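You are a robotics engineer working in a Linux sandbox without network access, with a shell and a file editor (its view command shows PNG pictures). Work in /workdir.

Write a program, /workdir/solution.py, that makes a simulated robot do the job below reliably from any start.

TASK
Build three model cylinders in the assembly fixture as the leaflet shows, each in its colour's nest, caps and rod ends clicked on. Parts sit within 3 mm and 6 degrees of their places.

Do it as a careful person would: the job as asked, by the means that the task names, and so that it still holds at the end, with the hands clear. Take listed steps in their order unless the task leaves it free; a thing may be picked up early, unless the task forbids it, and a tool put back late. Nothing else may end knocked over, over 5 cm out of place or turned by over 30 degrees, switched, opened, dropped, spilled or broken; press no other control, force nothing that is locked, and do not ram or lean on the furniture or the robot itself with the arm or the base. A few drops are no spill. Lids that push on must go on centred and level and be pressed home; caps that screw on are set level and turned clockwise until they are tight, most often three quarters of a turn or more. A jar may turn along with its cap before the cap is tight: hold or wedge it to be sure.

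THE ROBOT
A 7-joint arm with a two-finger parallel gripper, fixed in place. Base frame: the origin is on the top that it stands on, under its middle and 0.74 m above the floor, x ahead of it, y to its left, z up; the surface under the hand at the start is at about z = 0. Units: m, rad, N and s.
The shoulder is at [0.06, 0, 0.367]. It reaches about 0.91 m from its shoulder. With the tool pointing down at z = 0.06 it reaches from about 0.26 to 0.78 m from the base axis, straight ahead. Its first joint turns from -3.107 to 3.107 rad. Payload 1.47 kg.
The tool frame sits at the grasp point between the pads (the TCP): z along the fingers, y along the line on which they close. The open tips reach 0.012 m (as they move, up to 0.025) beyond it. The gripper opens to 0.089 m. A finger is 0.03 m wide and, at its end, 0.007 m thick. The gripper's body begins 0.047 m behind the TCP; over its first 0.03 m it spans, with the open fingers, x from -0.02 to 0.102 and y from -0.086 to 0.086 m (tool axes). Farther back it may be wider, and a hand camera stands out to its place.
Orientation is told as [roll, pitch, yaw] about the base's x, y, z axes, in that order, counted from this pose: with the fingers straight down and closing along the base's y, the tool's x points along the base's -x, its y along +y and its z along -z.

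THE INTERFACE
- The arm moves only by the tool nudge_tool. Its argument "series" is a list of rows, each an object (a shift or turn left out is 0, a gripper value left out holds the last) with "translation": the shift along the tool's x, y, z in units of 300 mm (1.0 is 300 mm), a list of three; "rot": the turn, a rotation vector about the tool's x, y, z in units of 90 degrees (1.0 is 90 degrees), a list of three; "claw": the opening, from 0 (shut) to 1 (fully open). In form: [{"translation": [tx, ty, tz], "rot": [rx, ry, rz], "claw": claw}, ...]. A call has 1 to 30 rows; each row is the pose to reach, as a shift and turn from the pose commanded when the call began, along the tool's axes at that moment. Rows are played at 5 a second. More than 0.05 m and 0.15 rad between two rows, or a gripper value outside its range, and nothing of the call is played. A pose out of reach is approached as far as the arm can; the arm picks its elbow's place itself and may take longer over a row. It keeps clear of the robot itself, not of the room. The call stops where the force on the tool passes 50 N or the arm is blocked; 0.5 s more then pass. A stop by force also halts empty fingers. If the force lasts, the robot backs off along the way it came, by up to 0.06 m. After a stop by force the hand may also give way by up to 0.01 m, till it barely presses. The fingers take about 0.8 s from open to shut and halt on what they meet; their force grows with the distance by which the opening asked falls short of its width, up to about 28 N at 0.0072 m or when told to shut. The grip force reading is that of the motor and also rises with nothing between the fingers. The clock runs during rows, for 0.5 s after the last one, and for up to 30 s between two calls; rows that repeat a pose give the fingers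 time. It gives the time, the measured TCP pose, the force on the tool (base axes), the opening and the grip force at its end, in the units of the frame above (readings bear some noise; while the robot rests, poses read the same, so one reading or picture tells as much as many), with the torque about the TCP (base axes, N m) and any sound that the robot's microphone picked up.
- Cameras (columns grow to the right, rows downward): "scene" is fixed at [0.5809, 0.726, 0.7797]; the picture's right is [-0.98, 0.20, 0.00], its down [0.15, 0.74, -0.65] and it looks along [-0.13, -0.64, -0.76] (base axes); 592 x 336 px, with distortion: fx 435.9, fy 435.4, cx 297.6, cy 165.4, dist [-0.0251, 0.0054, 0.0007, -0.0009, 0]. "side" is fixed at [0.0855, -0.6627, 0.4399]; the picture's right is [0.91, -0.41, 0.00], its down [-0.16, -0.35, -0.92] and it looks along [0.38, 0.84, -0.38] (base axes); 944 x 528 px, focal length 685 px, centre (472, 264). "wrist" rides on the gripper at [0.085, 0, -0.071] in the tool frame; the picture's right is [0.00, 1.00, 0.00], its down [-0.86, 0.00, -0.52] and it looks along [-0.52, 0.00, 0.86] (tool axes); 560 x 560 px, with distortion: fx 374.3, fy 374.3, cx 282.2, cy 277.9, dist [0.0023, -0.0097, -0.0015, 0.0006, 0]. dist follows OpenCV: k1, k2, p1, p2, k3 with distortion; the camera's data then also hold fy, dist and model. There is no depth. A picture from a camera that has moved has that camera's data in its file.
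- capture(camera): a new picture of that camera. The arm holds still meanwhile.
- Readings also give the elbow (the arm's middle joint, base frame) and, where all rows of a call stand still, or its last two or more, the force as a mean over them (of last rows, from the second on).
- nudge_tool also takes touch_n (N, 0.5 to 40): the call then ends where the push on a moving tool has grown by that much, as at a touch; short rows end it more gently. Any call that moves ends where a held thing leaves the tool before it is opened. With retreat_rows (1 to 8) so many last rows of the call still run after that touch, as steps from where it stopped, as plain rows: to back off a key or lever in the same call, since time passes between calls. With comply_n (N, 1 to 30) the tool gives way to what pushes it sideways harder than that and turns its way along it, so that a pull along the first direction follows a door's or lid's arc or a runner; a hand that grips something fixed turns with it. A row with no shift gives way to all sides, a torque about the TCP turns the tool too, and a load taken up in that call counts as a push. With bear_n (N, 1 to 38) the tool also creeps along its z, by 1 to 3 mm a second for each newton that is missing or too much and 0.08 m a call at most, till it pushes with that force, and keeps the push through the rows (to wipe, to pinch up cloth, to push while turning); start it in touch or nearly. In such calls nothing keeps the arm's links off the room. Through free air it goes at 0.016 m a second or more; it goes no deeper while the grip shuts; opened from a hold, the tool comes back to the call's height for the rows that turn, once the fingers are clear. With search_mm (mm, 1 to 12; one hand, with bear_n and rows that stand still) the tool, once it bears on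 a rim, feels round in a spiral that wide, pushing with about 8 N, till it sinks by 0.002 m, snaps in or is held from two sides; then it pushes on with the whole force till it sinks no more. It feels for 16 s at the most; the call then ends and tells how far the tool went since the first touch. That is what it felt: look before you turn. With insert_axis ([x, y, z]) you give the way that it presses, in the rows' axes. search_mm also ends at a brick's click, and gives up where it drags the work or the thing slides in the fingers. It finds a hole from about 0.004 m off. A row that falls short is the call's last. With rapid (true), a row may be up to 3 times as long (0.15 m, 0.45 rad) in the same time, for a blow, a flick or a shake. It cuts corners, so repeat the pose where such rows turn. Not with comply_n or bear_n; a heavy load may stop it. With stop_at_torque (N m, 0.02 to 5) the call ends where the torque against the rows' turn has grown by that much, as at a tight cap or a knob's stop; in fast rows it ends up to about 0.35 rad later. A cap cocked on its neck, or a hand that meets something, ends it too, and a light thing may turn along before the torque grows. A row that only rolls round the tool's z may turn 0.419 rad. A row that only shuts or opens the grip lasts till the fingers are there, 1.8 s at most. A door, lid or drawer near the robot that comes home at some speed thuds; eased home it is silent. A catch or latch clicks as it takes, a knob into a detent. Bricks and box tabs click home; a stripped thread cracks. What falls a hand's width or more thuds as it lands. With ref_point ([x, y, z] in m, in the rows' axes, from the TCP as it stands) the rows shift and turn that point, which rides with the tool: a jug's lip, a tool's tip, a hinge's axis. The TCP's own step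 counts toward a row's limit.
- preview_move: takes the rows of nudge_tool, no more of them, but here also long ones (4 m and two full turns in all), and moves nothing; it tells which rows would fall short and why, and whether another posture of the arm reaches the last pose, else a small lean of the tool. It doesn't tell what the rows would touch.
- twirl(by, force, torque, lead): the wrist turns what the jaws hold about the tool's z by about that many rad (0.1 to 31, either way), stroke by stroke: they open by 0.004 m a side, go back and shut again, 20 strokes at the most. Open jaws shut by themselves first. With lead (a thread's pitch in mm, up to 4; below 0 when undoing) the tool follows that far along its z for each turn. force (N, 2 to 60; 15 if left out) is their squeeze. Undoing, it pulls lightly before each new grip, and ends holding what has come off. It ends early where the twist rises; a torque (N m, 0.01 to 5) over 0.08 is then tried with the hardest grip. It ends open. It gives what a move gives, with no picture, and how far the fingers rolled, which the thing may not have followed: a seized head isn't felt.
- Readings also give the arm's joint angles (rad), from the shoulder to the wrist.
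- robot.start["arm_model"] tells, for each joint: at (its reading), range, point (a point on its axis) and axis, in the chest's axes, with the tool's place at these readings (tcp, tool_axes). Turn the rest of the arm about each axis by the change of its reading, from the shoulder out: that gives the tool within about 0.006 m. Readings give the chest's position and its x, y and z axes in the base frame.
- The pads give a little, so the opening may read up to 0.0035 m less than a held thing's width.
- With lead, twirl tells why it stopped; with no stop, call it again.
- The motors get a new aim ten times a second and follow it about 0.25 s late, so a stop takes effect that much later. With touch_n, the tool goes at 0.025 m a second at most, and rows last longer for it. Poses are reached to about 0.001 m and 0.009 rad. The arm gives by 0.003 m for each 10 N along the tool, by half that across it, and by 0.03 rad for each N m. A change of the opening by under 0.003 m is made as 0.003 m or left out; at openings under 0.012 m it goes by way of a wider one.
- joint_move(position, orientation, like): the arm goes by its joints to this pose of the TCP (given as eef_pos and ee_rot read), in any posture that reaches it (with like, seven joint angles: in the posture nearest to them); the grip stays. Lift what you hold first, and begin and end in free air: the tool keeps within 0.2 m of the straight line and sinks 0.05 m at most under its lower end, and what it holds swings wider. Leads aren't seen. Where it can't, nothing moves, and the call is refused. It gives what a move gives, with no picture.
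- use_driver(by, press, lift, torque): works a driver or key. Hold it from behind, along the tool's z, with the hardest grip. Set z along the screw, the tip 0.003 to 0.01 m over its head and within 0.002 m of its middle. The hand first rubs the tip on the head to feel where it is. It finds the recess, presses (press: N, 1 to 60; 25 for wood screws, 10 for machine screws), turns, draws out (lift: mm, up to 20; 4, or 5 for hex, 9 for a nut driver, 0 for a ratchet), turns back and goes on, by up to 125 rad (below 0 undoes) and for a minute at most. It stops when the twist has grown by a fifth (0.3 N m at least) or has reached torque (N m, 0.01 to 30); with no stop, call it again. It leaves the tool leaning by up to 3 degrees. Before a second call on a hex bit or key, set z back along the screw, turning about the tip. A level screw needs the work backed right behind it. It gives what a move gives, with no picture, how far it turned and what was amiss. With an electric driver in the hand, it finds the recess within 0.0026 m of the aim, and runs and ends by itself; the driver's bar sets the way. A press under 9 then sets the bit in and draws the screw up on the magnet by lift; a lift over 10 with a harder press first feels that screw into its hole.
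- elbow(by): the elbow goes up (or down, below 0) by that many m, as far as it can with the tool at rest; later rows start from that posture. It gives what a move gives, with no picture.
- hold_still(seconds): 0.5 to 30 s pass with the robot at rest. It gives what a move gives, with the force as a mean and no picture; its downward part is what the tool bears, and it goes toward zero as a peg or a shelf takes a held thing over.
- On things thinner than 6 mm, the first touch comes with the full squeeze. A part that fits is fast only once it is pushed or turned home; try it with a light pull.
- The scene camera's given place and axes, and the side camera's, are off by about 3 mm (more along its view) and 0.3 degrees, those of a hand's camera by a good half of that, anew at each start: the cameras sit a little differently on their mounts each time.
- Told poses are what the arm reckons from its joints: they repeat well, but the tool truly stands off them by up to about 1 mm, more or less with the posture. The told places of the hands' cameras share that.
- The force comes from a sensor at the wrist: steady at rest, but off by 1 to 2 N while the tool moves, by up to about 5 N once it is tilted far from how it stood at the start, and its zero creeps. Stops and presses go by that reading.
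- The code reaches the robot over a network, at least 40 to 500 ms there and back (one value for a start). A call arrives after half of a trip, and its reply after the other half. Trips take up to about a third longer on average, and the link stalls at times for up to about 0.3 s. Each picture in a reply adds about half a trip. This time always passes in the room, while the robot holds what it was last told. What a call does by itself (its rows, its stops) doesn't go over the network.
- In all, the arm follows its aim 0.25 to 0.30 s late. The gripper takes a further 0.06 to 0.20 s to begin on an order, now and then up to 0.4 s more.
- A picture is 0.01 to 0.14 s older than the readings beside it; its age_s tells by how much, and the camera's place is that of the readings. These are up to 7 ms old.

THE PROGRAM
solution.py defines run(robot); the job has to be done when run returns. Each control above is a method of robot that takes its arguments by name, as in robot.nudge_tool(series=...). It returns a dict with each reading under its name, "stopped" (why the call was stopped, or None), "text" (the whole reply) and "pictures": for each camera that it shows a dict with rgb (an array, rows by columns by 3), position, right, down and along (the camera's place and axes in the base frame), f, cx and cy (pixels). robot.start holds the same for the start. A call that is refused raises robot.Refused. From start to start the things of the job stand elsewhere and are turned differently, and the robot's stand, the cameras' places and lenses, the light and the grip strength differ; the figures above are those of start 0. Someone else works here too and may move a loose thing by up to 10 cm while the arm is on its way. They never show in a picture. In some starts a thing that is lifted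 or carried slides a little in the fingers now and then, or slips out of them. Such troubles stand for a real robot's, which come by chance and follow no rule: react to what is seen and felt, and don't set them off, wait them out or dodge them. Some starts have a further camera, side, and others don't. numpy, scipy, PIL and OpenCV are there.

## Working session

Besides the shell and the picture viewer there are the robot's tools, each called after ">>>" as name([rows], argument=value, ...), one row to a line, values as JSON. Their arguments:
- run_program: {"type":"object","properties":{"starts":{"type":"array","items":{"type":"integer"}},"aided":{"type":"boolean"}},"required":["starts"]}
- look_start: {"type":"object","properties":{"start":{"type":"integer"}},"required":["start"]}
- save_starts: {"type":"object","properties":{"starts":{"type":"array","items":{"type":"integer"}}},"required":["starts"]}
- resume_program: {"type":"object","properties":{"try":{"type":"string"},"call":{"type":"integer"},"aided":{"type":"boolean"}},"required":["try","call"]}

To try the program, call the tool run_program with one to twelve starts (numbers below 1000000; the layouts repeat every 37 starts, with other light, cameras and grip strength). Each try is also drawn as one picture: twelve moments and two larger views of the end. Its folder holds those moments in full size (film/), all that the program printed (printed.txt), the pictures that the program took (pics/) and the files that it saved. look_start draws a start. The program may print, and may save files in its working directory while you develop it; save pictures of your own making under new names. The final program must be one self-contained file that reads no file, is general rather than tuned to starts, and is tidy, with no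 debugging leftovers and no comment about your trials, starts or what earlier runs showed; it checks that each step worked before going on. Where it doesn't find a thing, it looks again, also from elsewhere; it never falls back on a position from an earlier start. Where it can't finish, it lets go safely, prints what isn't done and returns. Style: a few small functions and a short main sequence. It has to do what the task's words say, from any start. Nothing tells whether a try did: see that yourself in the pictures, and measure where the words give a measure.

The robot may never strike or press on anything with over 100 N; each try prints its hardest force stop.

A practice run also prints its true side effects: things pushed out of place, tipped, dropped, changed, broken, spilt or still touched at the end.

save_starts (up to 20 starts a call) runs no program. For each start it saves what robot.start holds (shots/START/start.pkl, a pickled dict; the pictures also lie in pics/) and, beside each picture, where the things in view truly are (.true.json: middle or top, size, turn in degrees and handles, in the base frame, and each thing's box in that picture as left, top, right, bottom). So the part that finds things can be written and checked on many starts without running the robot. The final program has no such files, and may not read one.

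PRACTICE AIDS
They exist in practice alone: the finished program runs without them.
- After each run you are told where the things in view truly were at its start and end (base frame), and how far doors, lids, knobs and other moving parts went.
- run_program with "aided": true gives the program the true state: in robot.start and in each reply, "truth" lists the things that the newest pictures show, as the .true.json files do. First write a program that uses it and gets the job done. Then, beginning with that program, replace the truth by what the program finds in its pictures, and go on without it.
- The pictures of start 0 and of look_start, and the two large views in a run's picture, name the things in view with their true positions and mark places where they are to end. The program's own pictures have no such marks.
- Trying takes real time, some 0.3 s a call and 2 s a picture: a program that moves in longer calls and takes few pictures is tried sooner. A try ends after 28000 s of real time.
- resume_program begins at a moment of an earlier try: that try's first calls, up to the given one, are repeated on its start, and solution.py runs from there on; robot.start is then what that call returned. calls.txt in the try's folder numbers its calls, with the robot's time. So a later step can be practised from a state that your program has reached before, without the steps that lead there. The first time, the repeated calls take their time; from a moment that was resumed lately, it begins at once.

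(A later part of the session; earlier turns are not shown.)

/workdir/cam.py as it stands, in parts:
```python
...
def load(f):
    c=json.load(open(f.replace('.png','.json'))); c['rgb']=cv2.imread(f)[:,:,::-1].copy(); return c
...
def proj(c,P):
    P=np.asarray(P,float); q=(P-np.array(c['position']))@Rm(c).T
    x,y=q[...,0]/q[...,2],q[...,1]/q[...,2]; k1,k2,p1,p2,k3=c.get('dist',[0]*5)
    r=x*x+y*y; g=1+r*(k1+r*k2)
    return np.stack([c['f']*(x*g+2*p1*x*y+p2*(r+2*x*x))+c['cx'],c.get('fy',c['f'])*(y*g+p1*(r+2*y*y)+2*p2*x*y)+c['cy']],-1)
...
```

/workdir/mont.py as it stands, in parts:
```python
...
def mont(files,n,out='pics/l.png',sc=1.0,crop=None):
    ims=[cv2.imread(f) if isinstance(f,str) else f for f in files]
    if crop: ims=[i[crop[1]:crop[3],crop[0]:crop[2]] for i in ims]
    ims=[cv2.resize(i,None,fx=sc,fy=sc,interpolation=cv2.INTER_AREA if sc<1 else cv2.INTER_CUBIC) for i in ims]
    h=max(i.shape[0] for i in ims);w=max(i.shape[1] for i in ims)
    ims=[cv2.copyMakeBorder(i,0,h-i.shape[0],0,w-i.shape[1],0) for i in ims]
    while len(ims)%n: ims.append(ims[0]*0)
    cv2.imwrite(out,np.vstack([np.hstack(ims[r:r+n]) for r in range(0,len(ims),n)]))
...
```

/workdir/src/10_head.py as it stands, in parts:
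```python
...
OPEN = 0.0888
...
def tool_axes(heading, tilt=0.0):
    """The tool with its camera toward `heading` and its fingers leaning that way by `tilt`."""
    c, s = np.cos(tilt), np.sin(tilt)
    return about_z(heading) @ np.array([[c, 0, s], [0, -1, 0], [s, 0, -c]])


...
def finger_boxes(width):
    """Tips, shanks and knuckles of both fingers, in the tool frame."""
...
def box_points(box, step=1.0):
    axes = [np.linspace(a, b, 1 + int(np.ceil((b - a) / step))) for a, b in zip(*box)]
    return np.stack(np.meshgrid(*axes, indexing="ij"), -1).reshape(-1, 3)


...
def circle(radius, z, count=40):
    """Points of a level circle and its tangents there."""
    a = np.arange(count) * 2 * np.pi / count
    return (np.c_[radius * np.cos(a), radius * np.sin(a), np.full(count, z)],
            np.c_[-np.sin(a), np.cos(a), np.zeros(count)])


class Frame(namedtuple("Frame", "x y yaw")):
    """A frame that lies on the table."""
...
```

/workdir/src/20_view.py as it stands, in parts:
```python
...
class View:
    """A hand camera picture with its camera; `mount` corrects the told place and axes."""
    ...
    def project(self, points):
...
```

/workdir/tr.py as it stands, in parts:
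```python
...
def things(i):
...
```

```bash
cd /workdir && cat src/10_head.py src/20_view.py src/30_fixture.py
```

```text
"""Builds three model cylinders in the assembly fixture, step by step as the leaflet shows."""
import itertools
from collections import namedtuple

import cv2
import numpy as np
from scipy.optimize import least_squares
from scipy.spatial.transform import Rotation

UP = np.array([0.0, 0.0, 1.0])

# The robot. Boxes are (low corner, high corner).
SHOULDER = np.array([0.06, 0.0, 0.367])
OPEN = 0.0888
CAMERA = np.array([0.085, 0.0, -0.071])
CAMERA_AXES = np.array([[0, 1, 0], [-0.857, 0, -0.5153], [-0.5153, 0, 0.857]])
PLATE = ((-0.14, -0.14, 0.068), (0.141, 0.211, 0.101))

# The fixture, in its own frame: x along the nests, y away from the labels, origin under the middle nest.
NEST_X = (-0.075, 0.0, 0.075)
TOP = 0.0162
SWATCHES = [((x - 0.028, -0.0455, TOP), (x - 0.012, -0.0325, TOP)) for x in NEST_X]
LABELS = [((x - 0.009, -0.0455, TOP), (x + 0.029, -0.0325, TOP)) for x in NEST_X]
FIXTURE = [((-0.12, -0.051, 0), (0.12, 0.039, TOP)), ((-0.138, -0.017, 0), (0.138, 0.005, 0.008))]


class Trouble(Exception):
    """A step can't be done."""


# ---------------------------------------------------------------- geometry

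def unit(v):
    return v / np.maximum(np.linalg.norm(v, axis=-1, keepdims=True), 1e-12)


def wrap(angle):
    return (angle + np.pi) % (2 * np.pi) - np.pi


def flat(angle):
    return np.array([np.cos(angle), np.sin(angle), 0.0])


def about_z(angle):
    return np.array([flat(angle), flat(angle + np.pi / 2), UP]).T


def at_height(p, z):
    return np.array([p[0], p[1], z])


def bearing(p):
    return np.arctan2(p[1] - SHOULDER[1], p[0] - SHOULDER[0])


def span(p):
    return np.hypot(p[0] - SHOULDER[0], p[1] - SHOULDER[1])


def tool_axes(heading, tilt=0.0):
    """The tool with its camera toward `heading` and its fingers leaning that way by `tilt`."""
    c, s = np.cos(tilt), np.sin(tilt)
    return about_z(heading) @ np.array([[c, 0, s], [0, -1, 0], [s, 0, -c]])


def tip_length(width):
    """How far the finger tips reach beyond the TCP: they swing on 55 mm links."""
    return np.sqrt(0.055 ** 2 - (width / 2 - 0.009) ** 2) - 0.030


def finger_boxes(width):
    """Tips, shanks and knuckles of both fingers, in the tool frame."""
    y, z = width / 2, tip_length(width)
    one = [((-0.0155, y, z - 0.02), (0.0155, y + 0.0075, z)),
           ((-0.0155, y, z - 0.06), (0.0155, y + 0.0145, z - 0.018)),
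           ((-0.02, y, z - 0.085), (0.02, y + 0.042, z - 0.042))]
    return one + [((a[0], -b[1], a[2]), (b[0], -a[1], b[2])) for a, b in one]


def box_points(box, step=1.0):
    axes = [np.linspace(a, b, 1 + int(np.ceil((b - a) / step))) for a, b in zip(*box)]
    return np.stack(np.meshgrid(*axes, indexing="ij"), -1).reshape(-1, 3)


def box_distance(points, box):
    beyond = np.maximum(np.array(box[0]) - points, points - np.array(box[1]))
    return np.linalg.norm(np.maximum(beyond, 0), axis=-1) + np.minimum(beyond.max(-1), 0)


def circle(radius, z, count=40):
    """Points of a level circle and its tangents there."""
    a = np.arange(count) * 2 * np.pi / count
    return (np.c_[radius * np.cos(a), radius * np.sin(a), np.full(count, z)],
            np.c_[-np.sin(a), np.cos(a), np.zeros(count)])


class Frame(namedtuple("Frame", "x y yaw")):
    """A frame that lies on the table."""

    def to_base(self, points):
        return np.asarray(points) @ about_z(self.yaw).T + [self.x, self.y, 0]

    def from_base(self, points):
        return (np.asarray(points) - [self.x, self.y, 0]) @ about_z(self.yaw)


# ---------------------------------------------------------------- pictures

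class View:
    """A hand camera picture with its camera; `mount` corrects the told place and axes."""

    def __init__(self, picture, mount, width):
        self.rgb = np.asarray(picture["rgb"], np.float32)
        axes = np.array([picture["right"], picture["down"], picture["along"]])
        self.told = np.array(picture["position"], float), Rotation.from_matrix(axes).as_matrix()
        self.focal = np.array([picture["f"], picture.get("fy", picture["f"])])
        self.centre = np.array([picture["cx"], picture["cy"]])
        self.dist = np.array(picture.get("dist", np.zeros(5)), float)
        self.remount(mount)
        self.free = np.zeros(self.rgb.shape[:2], np.uint8)
        self.free[2:-2, 2:-2] = 1
        self.tool = self.told[1].T @ CAMERA_AXES
        self.tcp = self.told[0] - self.tool @ CAMERA
        for box in finger_boxes(width):
            self.hide(self.tcp + box_points(box) @ self.tool.T, 6)

    def remount(self, mount):
        position, axes = self.told
        self.eye = position + axes.T @ mount[:3]
        self.axes = Rotation.from_rotvec(mount[3:]).as_matrix() @ axes

    def project(self, points):
        q = (points - self.eye) @ self.axes.T
        xy = np.clip(q[..., :2] / np.maximum(q[..., 2:], 1e-3), -1.5, 1.5)
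        x, y, r2 = xy[..., 0], xy[..., 1], (xy ** 2).sum(-1)
        k1, k2, p1, p2 = self.dist[:4]
        gain = 1 + r2 * (k1 + r2 * k2)
        return np.stack([x * gain + 2 * p1 * x * y + p2 * (r2 + 2 * x * x),
                         y * gain + 2 * p2 * x * y + p1 * (r2 + 2 * y * y)], -1) * self.focal + self.centre

    def on_plane(self, pixel, z):
        ray = np.append((np.asarray(pixel) - self.centre) / self.focal, 1) @ self.axes
        return self.eye + ray * (z - self.eye[2]) / min(ray[2], -1e-3)

    def sample(self, pixels, image=None):
        image = self.rgb if image is None else image
        grid = pixels.reshape(-1, pixels.shape[-2], 2).astype(np.float32)
        return cv2.remap(image, grid, None, cv2.INTER_LINEAR).reshape(pixels.shape[:-1] + image.shape[2:])

    def colours(self, points):
        return self.sample(self.project(points))

    def sees(self, points):
        return self.sample(self.project(points), self.free) > 0

    def hide(self, points, margin=3):
        """Mask the convex hull of these points."""
        hull = cv2.convexHull(self.project(points).astype(np.int32))
        cv2.fillConvexPoly(self.free, hull, 0)
        cv2.polylines(self.free, [hull], True, 0, 2 * margin)

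    def edges(self, points, tangents, reach):
        """The strongest edge within `reach` pixels of each point: its pixel, normal and weight."""
        pixels = self.project(points)
        along = unit(self.project(points + 1e-4 * tangents) - pixels)
        normal = along[:, ::-1] * [1, -1]
        steps = np.arange(-reach - 1.5, reach + 1.6, 0.5)
        lines = pixels[:, None] + steps[:, None] * normal[:, None]
        profile = sum(self.sample(lines + side * along[:, None]) for side in (-1, 0, 1)) / 3
        slope, steps = np.linalg.norm(profile[:, 4:] - profile[:, :-4], axis=2), steps[2:-2]
        best = 1 + np.argmax((slope * np.exp(-0.5 * (steps / reach) ** 2))[:, 1:-1], 1)
        a, b, c = (slope[np.arange(len(best)), best + k] for k in (-1, 0, 1))
        offset = steps[best] + np.clip(0.25 * (a - c) / np.minimum(a - 2 * b + c, -1e-3), -0.5, 0.5)
        found = pixels + offset[:, None] * normal
        free = (self.sample(pixels, self.free) > 0) & (self.sample(found, self.free) > 0)
        return found, normal, np.clip((b - 4) / 15, 0, 1) * free


def reddish(rgb):
    return rgb[..., 0] > 1.45 * rgb[..., 1:].max(-1) + 10


# ---------------------------------------------------------------- finding the fixture

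def label_edges():
    points, tangents = [], []
    for box in SWATCHES + LABELS:
        corners = box_points(box)[[0, 1, 3, 2, 0]]
        for a, b in zip(corners, corners[1:]):
            share = np.linspace(0.12, 0.88, int(np.linalg.norm(b - a) / 0.0025))[:, None]
            points.append(a + share * (b - a))
            tangents.append(unit(b - a) + 0 * share)
    return np.vstack(points), np.vstack(tangents)


def fit_fixture(views, frame, mount, reaches):
    """Fit the fixture's place and the camera's mount to the label edges; also the share that agrees."""
    points, tangents = label_edges()
    leeway = np.repeat([0.002, 0.003], 3) * (1 if len(views) > 2 else 0.01)

    def misses(x, matches):
        model = Frame(*x[:3]).to_base(points)
        for view, (found, normal, _) in zip(views, matches):
            view.remount(x[3:])
            yield ((view.project(model) - found) * normal).sum(1)

    def cost(x, matches):
        return np.concatenate([m * w for m, (_, _, w) in zip(misses(x, matches), matches)]
                              + [(x[3:] - mount) / leeway])

    x = np.r_[frame, mount]
    for reach in reaches:
        frame = Frame(*x[:3])
        matches = [v.edges(frame.to_base(points), tangents @ about_z(frame.yaw).T, reach) for v in views]
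        x = least_squares(cost, x, args=(matches,), loss="cauchy", f_scale=reach / 3, x_scale=0.001).x
    agree = np.mean([(abs(m) < 0.8) * w for m, (_, _, w) in zip(misses(x, matches), matches)])
    return Frame(*x[:3]), x[3:], agree


def spot_fixture(view):
    """The fixture's frame, from its red swatch and the row of labels; None if it isn't in view."""
    strip = box_points(((-0.115, -0.05, TOP), (0.115, -0.028, TOP)), 0.003)
    strip = strip[np.all([box_distance(strip, box) > 0.001 for box in SWATCHES], 0)]
    white = np.any([box_distance(strip, box) < 1e-6 for box in LABELS], 0)
    pattern, yaws = unit(white - white.mean()), np.radians(np.arange(0, 360, 2))
    _, _, stats, centres = cv2.connectedComponentsWithStats((reddish(view.rgb) * view.free).astype(np.uint8))
    guesses = []
    for centre, swatch in itertools.product(centres[1:][stats[1:, 4] > 15], SWATCHES):
        anchor, middle = view.on_plane(centre, TOP), np.mean(swatch, 0)
        frames = [Frame(*(anchor - about_z(yaw) @ middle)[:2], yaw) for yaw in yaws]
        grey = view.colours(np.array([f.to_base(strip) for f in frames])).mean(-1)
        likeness = unit(grey - grey.mean(1, keepdims=True)) @ pattern
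        guesses.append((likeness.max(), frames[likeness.argmax()]))
    fits = [fit_fixture([view], frame, np.zeros(6), (3, 2, 2)) for _, frame in sorted(guesses)[-4:]]
    frame, _, agree = max(fits, key=lambda fit: fit[2], default=(None, None, 0))
    return frame if agree > 0.78 else None
```

```bash
cd /workdir && cat src/60_arm.py src/70_tmp.py vis.py cam.py tr.py mont.py
```

```text
# ---------------------------------------------------------------- moving

Pose = namedtuple("Pose", "at heading tilt")


class Arm:
    """Moves the tool to poses in the base frame and keeps the elbow upright."""

    def __init__(self, robot):
        self.robot, self.mount = robot, np.zeros(6)
        self.at, self.axes = np.zeros(3), np.eye(3)
        self.take(robot.start)

    def take(self, reply, trust=1.0):
        """Note a reply and draw the reckoned command toward the measured pose."""
        self.reply = reply
        self.measured = np.array(reply["eef_pos"])
        axes = Rotation.from_euler("xyz", reply["ee_rot"]).as_matrix() @ tool_axes(np.pi)
        slack = Rotation.from_matrix(self.axes.T @ axes).as_rotvec()
        if reply["stopped"] or np.linalg.norm(self.measured - self.at) > 0.002 or np.linalg.norm(slack) > 0.02:
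            trust = 1.0
        self.at = self.at + trust * (self.measured - self.at)
        self.axes = self.axes @ Rotation.from_rotvec(trust * slack).as_matrix()
        self.width, self.force = reply["gripper_width"], np.array(reply["ft_force"])

    @property
    def pose(self):
        heading = np.arctan2(self.axes[0, 1], -self.axes[1, 1])
        return Pose(self.at, heading, np.arctan2(self.axes[2, 0], -self.axes[2, 2]))

    def rows(self, poses):
        return [dict(translation=(self.axes.T @ (p.at - self.at) / 0.3).tolist(),
                     rot=(Rotation.from_matrix(self.axes.T @ tool_axes(p.heading, p.tilt)).as_rotvec()
                          / (np.pi / 2)).tolist()) for p in poses]

    def move(self, *goals, width=None, step=0.04, **options):
        """Go through the goals; False if the move was stopped."""
        poses = between(self.pose, *goals, step=step)
        while poses:
            batch, poses = poses[:28], poses[28:]
            rows = self.rows(batch if poses else batch + batch[-1:])
            if width is not None:
                rows[0]["claw"] = min(width / OPEN, 1.0)
            reply = self.robot.nudge_tool(series=rows, **options)
            self.at, self.axes = batch[-1].at, tool_axes(*batch[-1][1:])
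            self.take(reply, 0.4)
            if reply["stopped"]:
                return False
        return True

    def grip(self, width):
        self.take(self.robot.nudge_tool(series=[dict(claw=min(width / OPEN, 1.0))]), 0.0)

    def unwind(self, at):
        """Go to `at` and take the upright posture, with the camera on the outer side."""
        start = self.pose
        self.move(start._replace(at=at_height(start.at, at[2])),
                  Pose(at, start.heading + bearing(at) - bearing(start.at), 0.0), width=OPEN)
        self.take(self.robot.joint_move(position=at.tolist(), orientation=[0.0, 0.0, np.pi],
                                        like=[0.0, -0.2, 0.0, 2.1, 0.0, 1.2, 0.0]))

    def raise_elbow(self):
        aside = (np.array(self.reply["elbow"]) - SHOULDER) @ flat(bearing(self.at) + np.pi / 2)
        if abs(aside) > 0.09:
            self.take(self.robot.elbow(by=0.2), 0.4)

    def look(self):
        return View(self.robot.capture(camera="wrist")["pictures"]["wrist"], self.mount, self.width)


def between(*poses, step=0.04):
    """Poses along straight lines; the hand turns the way that keeps its last joint off the limit."""
    path = []
    for a, b in zip(poses, poses[1:]):
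        first, last = (bearing(p.at) + wrap(p.heading - bearing(p.at)) for p in (a, b))
        turn = np.hypot(last - first, b.tilt - a.tilt)
        count = 1 + int(max(np.linalg.norm(b.at - a.at) / step, turn / 0.125))
        path += [Pose(a.at + s * (b.at - a.at), first + s * (last - first), a.tilt + s * (b.tilt - a.tilt))
                 for s in np.arange(1, count + 1) / count]
    return path

def overview(spot, height=0.34):
    """A pose from which the camera looks down on this spot of the table."""
    heading, reach = bearing(spot), np.clip(span(spot), 0.15, 0.85)
    tilt = np.interp(reach, [0.15, 0.35, 0.55, 0.85], [-0.3, 0.0, 0.26, 0.7])
    eye = at_height(SHOULDER, height) + flat(heading) * (reach + height * np.tan(0.26 - tilt))
    return Pose(eye - tool_axes(heading, tilt) @ CAMERA, heading, tilt)


def find_fixture(arm):
    hub = np.array([0.47, 0.0, 0.36])
    arm.unwind(hub)
    for heading, tilt in ((0, 0.2), (-1.0, -0.1), (1.0, -0.1), (1.0, 0.5), (-1.0, 0.5), (0, 0.7), (0, -0.3)):
        arm.move(Pose(hub, heading, tilt))
        frame = spot_fixture(arm.look())
        if frame:
            return frame
    raise Trouble("the fixture isn't in sight")


def calibrate(arm, frame):
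    middle, views = frame.to_base([0, -0.03, 0]), []
    for z, turn in ((0.2, -1.4), (0.2, 0.0), (0.2, 1.4), (0.11, 0.7), (0.11, -0.7)):
        arm.move(Pose(at_height(middle, z), bearing(middle) + turn, 0.0))
        arm.raise_elbow()
        views.append(arm.look())
    frame, arm.mount, agree = fit_fixture(views, frame, arm.mount, (9, 5, 3, 2))
    dbg("CAL", list(map(float, frame)), arm.mount.round(6).tolist(), agree)
    return frame


def run(robot):
    arm = Arm(robot)
    frame = calibrate(arm, find_fixture(arm))
    arm.move(arm.pose._replace(at=at_height(arm.at, 0.25)))
    for x, y in ((-0.11, -0.14), (-0.33, -0.14), (-0.33, 0.12), (-0.11, 0.12), (0.11, 0.12), (0.33, 0.12), (0.33, -0.14), (0.11, -0.14)):
        arm.move(overview(frame.to_base([x, y, 0])))
        arm.raise_elbow()
        arm.look()
import cv2, numpy as np
from scipy.optimize import least_squares
from scipy.spatial.transform import Rotation as Rot
UP=np.array([0,0,1.])
def unit(v): return v/np.maximum(np.linalg.norm(v,axis=-1,keepdims=True),1e-12)
class View:
    def __init__(s,pic,mount=np.zeros(6)):
        s.rgb=np.asarray(pic['rgb'],np.float32)
        s.told=np.array(pic['position'],float),Rot.from_matrix(np.array([pic['right'],pic['down'],pic['along']])).as_matrix()
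        s.f=np.array([pic['f'],pic.get('fy',pic['f'])]); s.c=np.array([pic['cx'],pic['cy']]); s.dist=np.array(pic.get('dist',np.zeros(5)),float)
        s.mount(mount)
    def mount(s,m):
        p,R=s.told; s.p=p+R.T@m[:3]; s.R=Rot.from_rotvec(m[3:]).as_matrix()@R
    def project(s,P):
        q=(P-s.p)@s.R.T; z=np.maximum(q[...,2],1e-3); x,y=np.clip(q[...,0]/z,-1.5,1.5),np.clip(q[...,1]/z,-1.5,1.5)
        k1,k2,p1,p2,_=s.dist; r=x*x+y*y; g=1+r*(k1+r*k2)
        return np.stack([x*g+2*p1*x*y+p2*(r+2*x*x),y*g+p1*(r+2*y*y)+2*p2*x*y],-1)*s.f+s.c
    def sample(s,uv,img=None):
        img=s.rgb if img is None else img
        m=uv.reshape(-1,uv.shape[-2],2).astype(np.float32)
        return cv2.remap(img,m,None,cv2.INTER_LINEAR,borderMode=cv2.BORDER_REPLICATE).reshape(uv.shape[:-1]+img.shape[2:])
    def inside(s,uv,m=3):
        return ((uv>m)&(uv<np.array(s.rgb.shape[1::-1])-1-m)).all(-1)
def find_edges(view,P,T,reach):
    uv=view.project(P); t=unit(view.project(P+1e-4*T)-uv); n=t[:,::-1]*[1,-1]
    k=np.arange(-reach-1.5,reach+1.6,0.5)
    line=sum(view.sample(uv[:,None]+k[:,None]*n[:,None]+a*t[:,None]) for a in (-1,0,1))/3
    g=np.linalg.norm(line[:,4:]-line[:,:-4],axis=2); k=k[2:-2]
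    i=1+np.argmax((g*np.exp(-0.5*(k/reach)**2))[:,1:-1],1); j=np.arange(len(i))
    a,b,c=g[j,i-1],g[j,i],g[j,i+1]
    off=k[i]+0.5*np.clip(0.5*(a-c)/np.minimum(a-2*b+c,-1e-3),-1,1)
    return uv+off[:,None]*n,n,np.clip((b-4)/15,0,1)*view.inside(uv,reach)
def box_edges(x0,x1,y0,y1,step=0.002):
    P,T=[],[]
    c=np.array([[x0,y0,0],[x1,y0,0],[x1,y1,0],[x0,y1,0],[x0,y0,0]])
    for a,b in zip(c,c[1:]):
        L=np.linalg.norm(b-a); s=np.arange(0.0015,L-0.001,step)
        P.append(a+s[:,None]*(b-a)/L); T.append(np.tile((b-a)/L,(len(s),1)))
    return np.vstack(P),np.vstack(T)
def circle(r,z,n=48):
    a=np.arange(n)*2*np.pi/n
    return np.c_[r*np.cos(a),r*np.sin(a),np.full(n,z)],np.c_[-np.sin(a),np.cos(a),0*a]
def rz(a): return Rot.from_euler('z',a).as_matrix()
def outline(solid,base,eye):
    P,T=[],[]
    d=eye-base; L=np.hypot(d[0],d[1]); az=np.arctan2(d[1],d[0])
    for r,z0,z1 in solid:
        n=int(24+r*2000)
        p,t=circle(r,z1,n); P.append(p); T.append(t)
        if L>r:
            h=np.arccos(r/L); p,t=circle(r,z0,n); k=p[:,:2]@d[:2]>r*r; P.append(p[k]); T.append(t[k])
            z=np.arange(z0+0.001,z1,0.002*np.linalg.norm(d)/L)
            for a in (az-h,az+h):
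                P.append(np.c_[np.full((len(z),2),[r*np.cos(a),r*np.sin(a)]),z]); T.append(np.tile(UP,(len(z),1)))
    P,T=np.vstack(P),np.vstack(T); seen=np.ones(len(P),bool)
    for r,z0,z1 in solid:
        for z in np.linspace(z0,z1,12):
            Q=P+(d-P)*((z-P[:,2])/(d[2]-P[:,2]))[:,None]
            seen&=~((z>P[:,2]+1e-4)&(np.hypot(Q[:,0],Q[:,1])<r-3e-4))
    return P[seen],T[seen]
def fit_solid(views,solid,base,free=2,reaches=(8,4,2.5)):
    base=np.array(base,float)
    for reach in reaches:
        A,b,W=[],[],[]
        for v in views:
            P,T=outline(solid,base,v.p); P=P+base; q,n,w=find_edges(v,P,T,reach); uv=v.project(P)
            A.append(np.stack([((v.project(P+1e-4*e)-uv)*n).sum(1)/1e-4 for e in np.eye(3)[:free]],1)); b.append(((q-uv)*n).sum(1)); W.append(w)
        A,b,W=np.vstack(A),np.concatenate(b),np.concatenate(W); x=np.zeros(free)
        for s in (reach,reach/2,reach/4,0.7,0.7):
            w=W/(1+((b-A@x)/max(s,0.7))**2); x=np.linalg.solve(A.T@(A*w[:,None])+1e3*np.eye(free),A.T@(w*b))
        base[:free]+=x
    return base,float(np.mean(W*(abs(b-A@x)<1.2)))
SOLID=dict(housing=[(.02,0,.025)],large=[(.0165,0,.006),(.005,.006,.047)],small=[(.0125,0,.006),(.005,.006,.047)],spring=[(.008,0,.011)],cap=[(.02,.006,.011)],end=[(.009,0,.016)])
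import json,cv2,numpy as np
def load(f):
    c=json.load(open(f.replace('.png','.json'))); c['rgb']=cv2.imread(f)[:,:,::-1].copy(); return c
def K(c): return np.array([[c['f'],0,c['cx']],[0,c.get('fy',c['f']),c['cy']],[0,0,1]])
def Rm(c):
    u,_,v=np.linalg.svd(np.array([c['right'],c['down'],c['along']])); return u@v
def proj(c,P):
    P=np.asarray(P,float); q=(P-np.array(c['position']))@Rm(c).T
    x,y=q[...,0]/q[...,2],q[...,1]/q[...,2]; k1,k2,p1,p2,k3=c.get('dist',[0]*5)
    r=x*x+y*y; g=1+r*(k1+r*k2)
    return np.stack([c['f']*(x*g+2*p1*x*y+p2*(r+2*x*x))+c['cx'],c.get('fy',c['f'])*(y*g+p1*(r+2*y*y)+2*p2*x*y)+c['cy']],-1)
def back(c,uv,z):
    n=cv2.undistortPoints(np.array(uv,float).reshape(-1,1,2),K(c),np.array(c.get('dist',[0]*5),float)).reshape(-1,2)
    d=np.c_[n,np.ones(len(n))]@Rm(c); p=np.array(c['position'])
    return p+d*((z-p[2])/d[:,2])[:,None]
def rect(c,o,ex,ey,nx,ny):
    u,v=np.meshgrid(np.arange(nx)-nx//2,np.arange(ny)-ny//2)
    m=proj(c,np.array(o)+u[...,None]*np.array(ex)+v[...,None]*np.array(ey)).astype(np.float32)
    return cv2.remap(c['rgb'][:,:,::-1],m[...,0],m[...,1],cv2.INTER_CUBIC)
import json,pickle,numpy as np
def things(i):
    T={}
    for c in ('scene','wrist','side'):
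        try:
            for t in json.load(open(f'shots/{i}/pics/000_{c}.true.json'))['things']:
                T[(t['name'],tuple(t['centre']))]=t
        except FileNotFoundError: pass
    return list(T.values())
import sys,cv2,numpy as np
def mont(files,n,out='pics/l.png',sc=1.0,crop=None):
    ims=[cv2.imread(f) if isinstance(f,str) else f for f in files]
    if crop: ims=[i[crop[1]:crop[3],crop[0]:crop[2]] for i in ims]
    ims=[cv2.resize(i,None,fx=sc,fy=sc,interpolation=cv2.INTER_AREA if sc<1 else cv2.INTER_CUBIC) for i in ims]
    h=max(i.shape[0] for i in ims);w=max(i.shape[1] for i in ims)
    ims=[cv2.copyMakeBorder(i,0,h-i.shape[0],0,w-i.shape[1],0) for i in ims]
    while len(ims)%n: ims.append(ims[0]*0)
    cv2.imwrite(out,np.vstack([np.hstack(ims[r:r+n]) for r in range(0,len(ims),n)]))
if __name__=='__main__':
    mont(sys.argv[3:],int(sys.argv[1]),sc=float(sys.argv[2]))
```

```bash
cd /workdir && ls runs runs/010_start0 runs/010_start0/pics | head -80; grep -h CAL runs/010*/log.txt; cat runs/009*/printed.txt | head -20; python3 -c "
from tr import *
for t in things(0): print(t)
" | cut -c1-260
```

```text
runs:
002_start10
003_start0
004_start0
005_start0
006_start0
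007_start0
008_start11
008_start18
008_start2
008_start3
008_start8
008_start9
009_start11
009_start3
009_start8
010_start0
010_start10
010_start12
010_start17
010_start18
010_start19
010_start2
010_start4
010_start7

runs/010_start0:
calls.txt
film
film.png
log.txt
pics
printed.txt
solution.py

runs/010_start0/pics:
000_scene.json
000_scene.png
000_side.json
000_side.png
000_wrist.json
000_wrist.png
005_wrist.json
005_wrist.png
008_wrist.json
008_wrist.png
010_wrist.json
010_wrist.png
013_wrist.json
013_wrist.png
015_wrist.json
015_wrist.png
018_wrist.json
018_wrist.png
021_wrist.json
021_wrist.png
024_wrist.json
024_wrist.png
026_wrist.json
026_wrist.png
029_wrist.json
029_wrist.png
031_wrist.json
031_wrist.png
033_wrist.json
033_wrist.png
036_wrist.json
036_wrist.png
038_wrist.json
038_wrist.png
## CAL [0.4400150482028408, 0.12486910171141752, 3.927412620365531] [-0.001077, -0.001125, 0.000808, -0.001897, -0.000505, -0.000267] 0.977400004863739
## CAL [0.5103785270511549, 0.12599494442266168, 3.923442778261853] [-0.000723, 0.003055, -0.003139, -0.002915, -0.001457, -0.000726] 0.9805999994277954
## CAL [0.40531875787451443, 0.019800283044974713, 3.9265404991810486] [-8.2e-05, -0.000232, 6e-06, 0.001218, -0.000249, -0.000213] 0.9891999959945679
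## CAL [0.4049976872761582, 0.1605164872368044, 3.92459382142757] [0.000108, 0.000313, 0.001316, 0.003053, -0.001092, -0.000444] 0.9891999959945679
## CAL [0.3499745737539571, -0.2234295232990933, 3.1411868898648403] [-0.000807, 0.00035, 0.002979, -0.003105, -0.000216, -3.4e-05] 0.9803000092506409
## CAL [0.44145493318632084, 0.054691631590714586, 3.929020949517354] [-0.001497, -0.000395, 0.003784, -0.004885, -0.007409, -0.00012] 0.921500027179718
## CAL [0.4495330180698982, 0.17740958406347987, 3.1368612712454533] [-0.000477, 0.000112, -0.000232, 0.000579, -0.001754, -0.000225] 0.9559000134468079
## CAL [0.4494155473926364, 0.17721232844008594, 3.141085153917221] [0.000273, -0.000463, 0.002135, 0.001322, 0.000127, 0.000347] 0.9891999959945679
## CAL [0.47545982354942057, 0.08968379691089123, 3.927074250471611] [0.002367, -0.000338, -0.000535, 0.000627, -0.000171, -3.3e-05] 0.9839000105857849
CAL [0.4491484089859671, -0.22291465270619928, 3.1400442762955034] [-0.001668, 0.001306, 0.002682, 0.001605, -0.000608, -0.000509] 0.9736763
CAL [0.4493489993578184, 0.22264180735533984, -0.00247531233662998] [0.000995, 0.000639, 0.000942, -0.000124, 0.001481, 0.00078] 0.9870968
CAL [0.45002865034116296, 0.22229801160774446, -0.002475271615954075] [-0.000841, -0.000497, -0.002904, -0.001262, 0.00581, -7.8e-05] 0.99553674
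{'name': 'red housing', 'centre': [0.704, 0.234, 0.013], 'size': [0.04, 0.04, 0.025], 'yaw': -140.0, 'tilt': 0, 'foot_top_z': [0.0, 0.025], 'box': [578, 242, 603, 265]}
{'name': 'large piston', 'centre': [0.358, 0.404, 0.024], 'size': [0.033, 0.033, 0.048], 'yaw': -178.0, 'tilt': 0, 'foot_top_z': [0.0, 0.048], 'box': [352, 232, 371, 263]}
{'name': 'short spring', 'centre': [0.233, -0.001, 0.006], 'size': [0.017, 0.016, 0.011], 'yaw': -58.0, 'tilt': 0, 'foot_top_z': [0.0, 0.011], 'box': [346, 387, 361, 401]}
{'name': 'black housing', 'centre': [0.528, 0.289, 0.013], 'size': [0.04, 0.04, 0.025], 'yaw': -172.0, 'tilt': 0, 'foot_top_z': [0.0, 0.025], 'box': [469, 248, 493, 271]}
{'name': 'small piston', 'centre': [0.41, 0.202, 0.024], 'size': [0.025, 0.025, 0.048], 'yaw': 101.0, 'tilt': 0, 'foot_top_z': [0.0, 0.048], 'box': [425, 269, 442, 303]}
{'name': 'short spring', 'centre': [0.755, 0.185, 0.006], 'size': [0.017, 0.016, 0.011], 'yaw': -48.0, 'tilt': 0, 'foot_top_z': [0.0, 0.011], 'box': [627, 258, 638, 267]}
{'name': 'silver housing', 'centre': [0.57, 0.09, 0.013], 'size': [0.04, 0.04, 0.025], 'yaw': -150.0, 'tilt': 0, 'foot_top_z': [0.0, 0.025], 'box': [553, 288, 582, 316]}
{'name': 'large piston', 'centre': [0.613, 0.243, 0.024], 'size': [0.033, 0.033, 0.048], 'yaw': 103.0, 'tilt': 0, 'foot_top_z': [0.0, 0.048], 'box': [530, 239, 550, 271]}
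{'name': 'short spring', 'centre': [0.353, 0.224, 0.006], 'size': [0.017, 0.016, 0.011], 'yaw': -114.0, 'tilt': 0, 'foot_top_z': [0.0, 0.011], 'box': [386, 293, 398, 303]}
{'name': 'blue cap', 'centre': [0.505, 0.017, 0.006], 'size': [0.04, 0.04, 0.011], 'yaw': -101.0, 'tilt': 0, 'foot_top_z': [0.0, 0.011], 'box': [538, 327, 569, 347]}
{'name': 'rod end', 'centre': [0.155, -0.121, 0.009], 'size': [0.018, 0.018, 0.017], 'yaw': -47.0, 'tilt': 0, 'foot_top_z': [0.0, 0.017], 'box': [296, 464, 317, 489]}
{'name': 'blue cap', 'centre': [0.346, -0.039, 0.006], 'size': [0.04, 0.04, 0.011], 'yaw': 166.0, 'tilt': 0, 'foot_top_z': [0.0, 0.011], 'box': [441, 375, 476, 399]}
{'name': 'rod end', 'centre': [0.448, -0.071, 0.009], 'size': [0.018, 0.018, 0.017], 'yaw': 144.0, 'tilt': 0, 'foot_top_z': [0.0, 0.017], 'box': [542, 370, 558, 389]}
{'name': 'blue cap', 'centre': [0.388, -0.137, 0.006], 'size': [0.04, 0.04, 0.011], 'yaw': -88.0, 'tilt': 0, 'foot_top_z': [0.0, 0.011], 'box': [513, 410, 552, 438]}
{'name': 'rod end', 'centre': [0.296, 0.081, 0.009], 'size': [0.018, 0.018, 0.017], 'yaw': 173.0, 'tilt': 0, 'foot_top_z': [0.0, 0.017], 'box': [377, 339, 392, 357]}
```

```bash
cd /workdir && python3 mont.py 4 0.85 $(ls runs/010_start0/pics/*wrist.png | tail -8)
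```

```text
(no output)
```

View /workdir/pics/l.png

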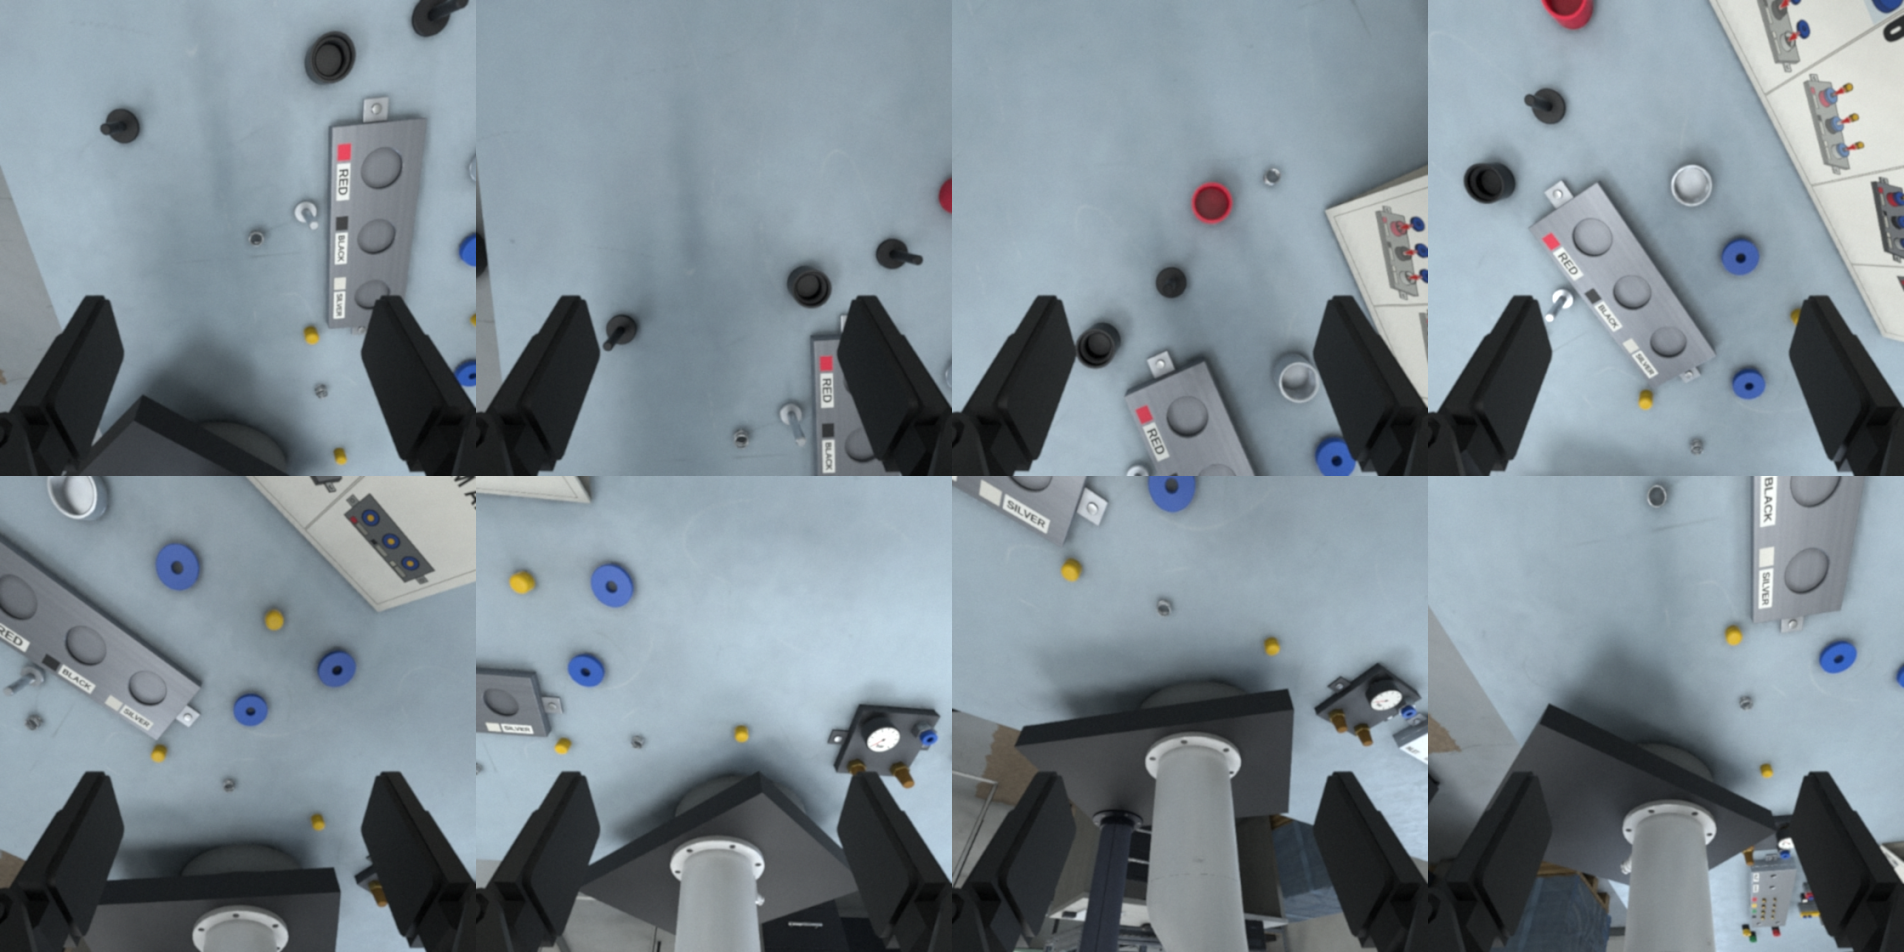

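```bash
cd /workdir && python3 -c "
from mont import *
import glob
F=[]
for r in sorted(glob.glob('runs/009*')+glob.glob('runs/010*')):
    f=sorted(glob.glob(r+'/pics/*wrist.png'))[-8:]
    F.append(f[3]); print(r)
mont(F,4,sc=0.85)
"
```

```text
runs/009_start11
runs/009_start3
runs/009_start8
runs/010_start0
runs/010_start10
runs/010_start12
runs/010_start17
runs/010_start18
runs/010_start19
runs/010_start2
runs/010_start4
runs/010_start7
```

View /workdir/pics/l.png

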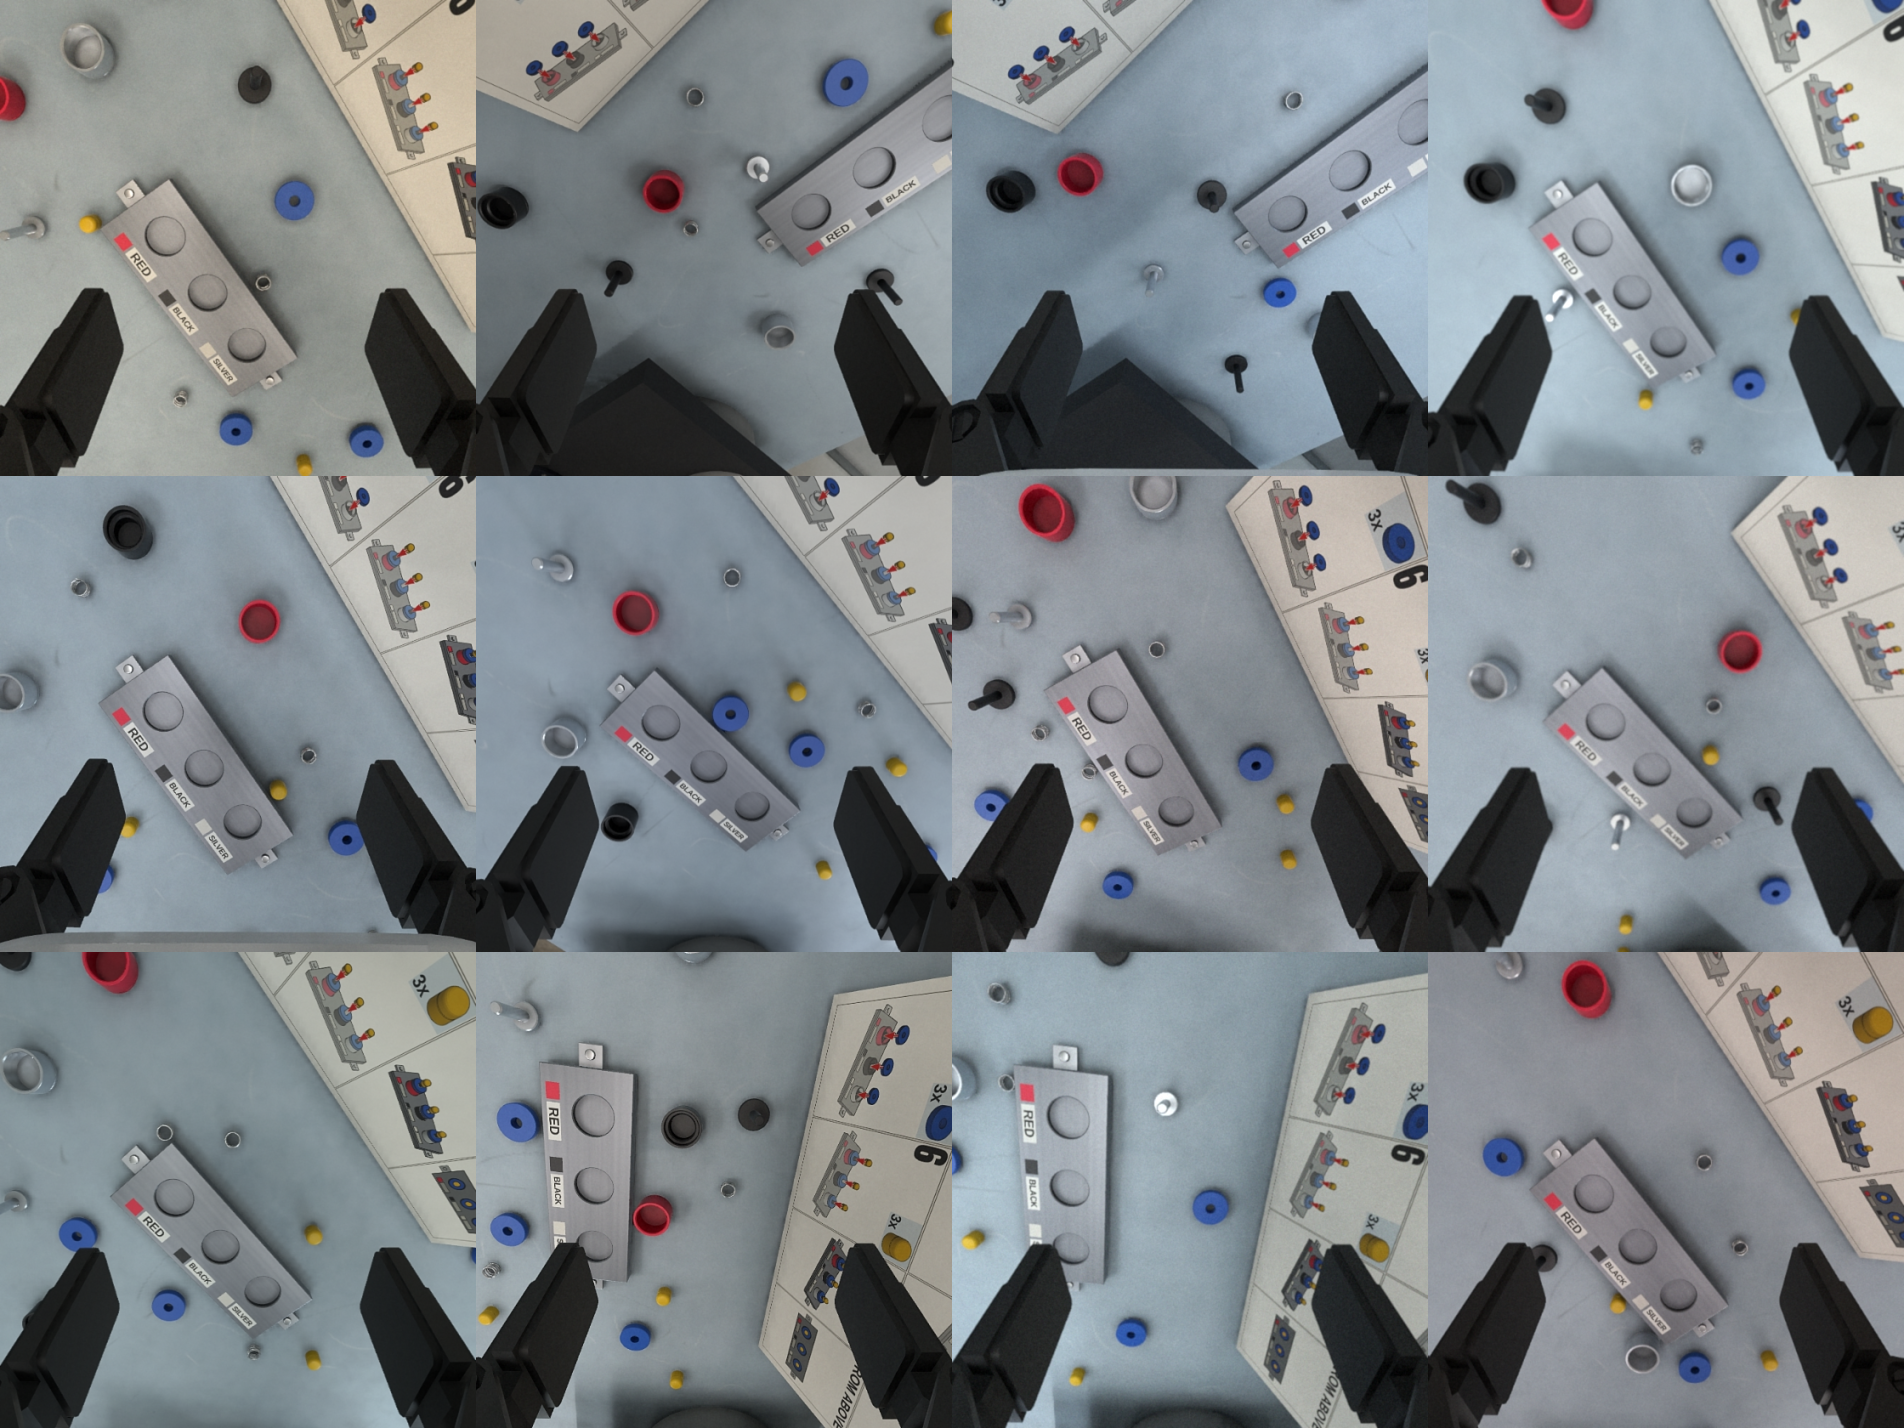

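```bash
cd /workdir && cat > off.py <<'E'
"""offline helpers: exec the program's source, load the views of a run"""
import glob,re,json,numpy as np,cv2
from cam import load
from tr import things
from mont import mont
exec(''.join(open(f).read() for f in sorted(glob.glob('/workdir/src/[0-9]*.py'))))
def dbg(*a): pass
def cal(r):
    for f in ('log.txt','printed.txt'):
        try: t=open(r+'/'+f).read()
        except FileNotFoundError: continue
        m=re.search(r'CAL (\[.*?\]) (\[.*?\])',t)
        if m: return Frame(*json.loads(m[1])),np.array(json.loads(m[2]))
def survey(r,n=8):
    fr,mount=cal(r)
    return fr,[View(load(f),mount,OPEN) for f in sorted(glob.glob(r+'/pics/*wrist.png'))[-n:]]
RUNS=sorted(glob.glob('runs/009*')+glob.glob('runs/010*'),key=lambda r:int(r.split('start')[1]))
def num(r): return int(r.split('start')[1])%37
def bgr(v): return np.clip(v.rgb,0,255).astype(np.uint8)[:,:,::-1].copy()
def dots(im,v,P,col=(0,255,0),r=0):
    for u in v.project(np.asarray(P)): cv2.circle(im,tuple(np.round(u).astype(int).tolist()),r,col,-1)
E
python3 - <<'E'
from off import *
names=set()
for i in range(20):
    T=things(i); names|={t['name'] for t in T}
print(names)
import re
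print(open('runs/010_start0/printed.txt').read()[:600])
print(json.load(open('shots/0/pics/000_scene.true.json')).keys())
for i in (0,2,3,18):
  for t in things(i):
    if t['name'] not in ('red housing','black housing','silver housing','large piston','small piston','short spring','blue cap','rod end'): print(i,t)
E
```

```text
{'silver housing', 'rod end', 'short spring', 'blue cap', 'small piston', 'red housing', 'black housing', 'pressure gauge', 'leaflet', 'large piston'}

dict_keys(['time_s', 'things'])
2 {'name': 'leaflet', 'centre': [0.45, -0.136, 0.133], 'size': [0.42, 0.193, 0.265], 'yaw': 180.0, 'tilt': 0, 'foot_top_z': [0.0, 0.265], 'box': [476, 168, 655, 316]}
```

View /workdir/runs/010_start0/pics/000_side.png

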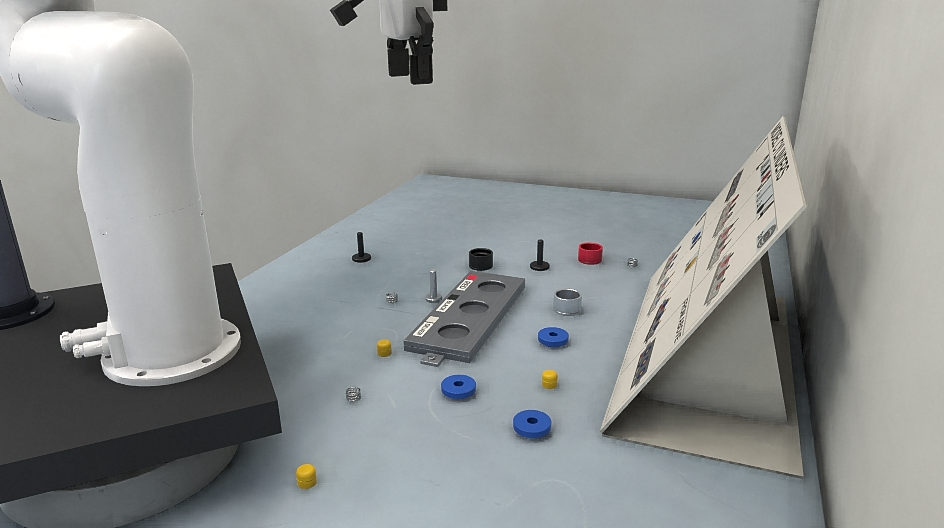

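```bash
cd /workdir && cat > t4.py <<'E'
from off import *
ims=[]
for f,rp in (('runs/010_start0/pics/000_side.png',None),('runs/010_start0/pics/000_scene.png',None)):
    c=load(f); from cam import proj
    im=cv2.resize(c['rgb'][:,:,::-1],None,fx=4,fy=4,interpolation=cv2.INTER_CUBIC)
    at=np.array([0.4282,0.319,0.3148]); R=tool_axes(np.pi)
    B=finger_boxes(OPEN)+[((0.07,-0.05,-0.1),(0.11,0.05,-0.062)),((-0.04,-0.05,-0.2),(0.04,0.05,-0.07))]
    for b in B:
        P=at+box_points(b)@R.T; u=(proj(c,P)+0.5)*4-0.5
        for i in range(8):
            for k in (1,2,4):
                if not i&k: cv2.line(im,tuple(u[i].astype(int).tolist()),tuple(u[i|k].astype(int).tolist()),(0,255,0),1)
    u=(proj(c,at-R[:,2]*0.08)*4).astype(int); ims.append(im[max(0,u[1]-350):u[1]+350,u[0]-350:u[0]+350])
mont(ims,2)
E
python3 t4.py; ls runs/007_start0/film | head -20
```

```text
00_0s.png
01_18s.png
02_35s.png
03_52s.png
04_69s.png
05_86s.png
06_97s.png
07_116s.png
08_137s.png
09_162s.png
10_192s.png
11_223s.png
```

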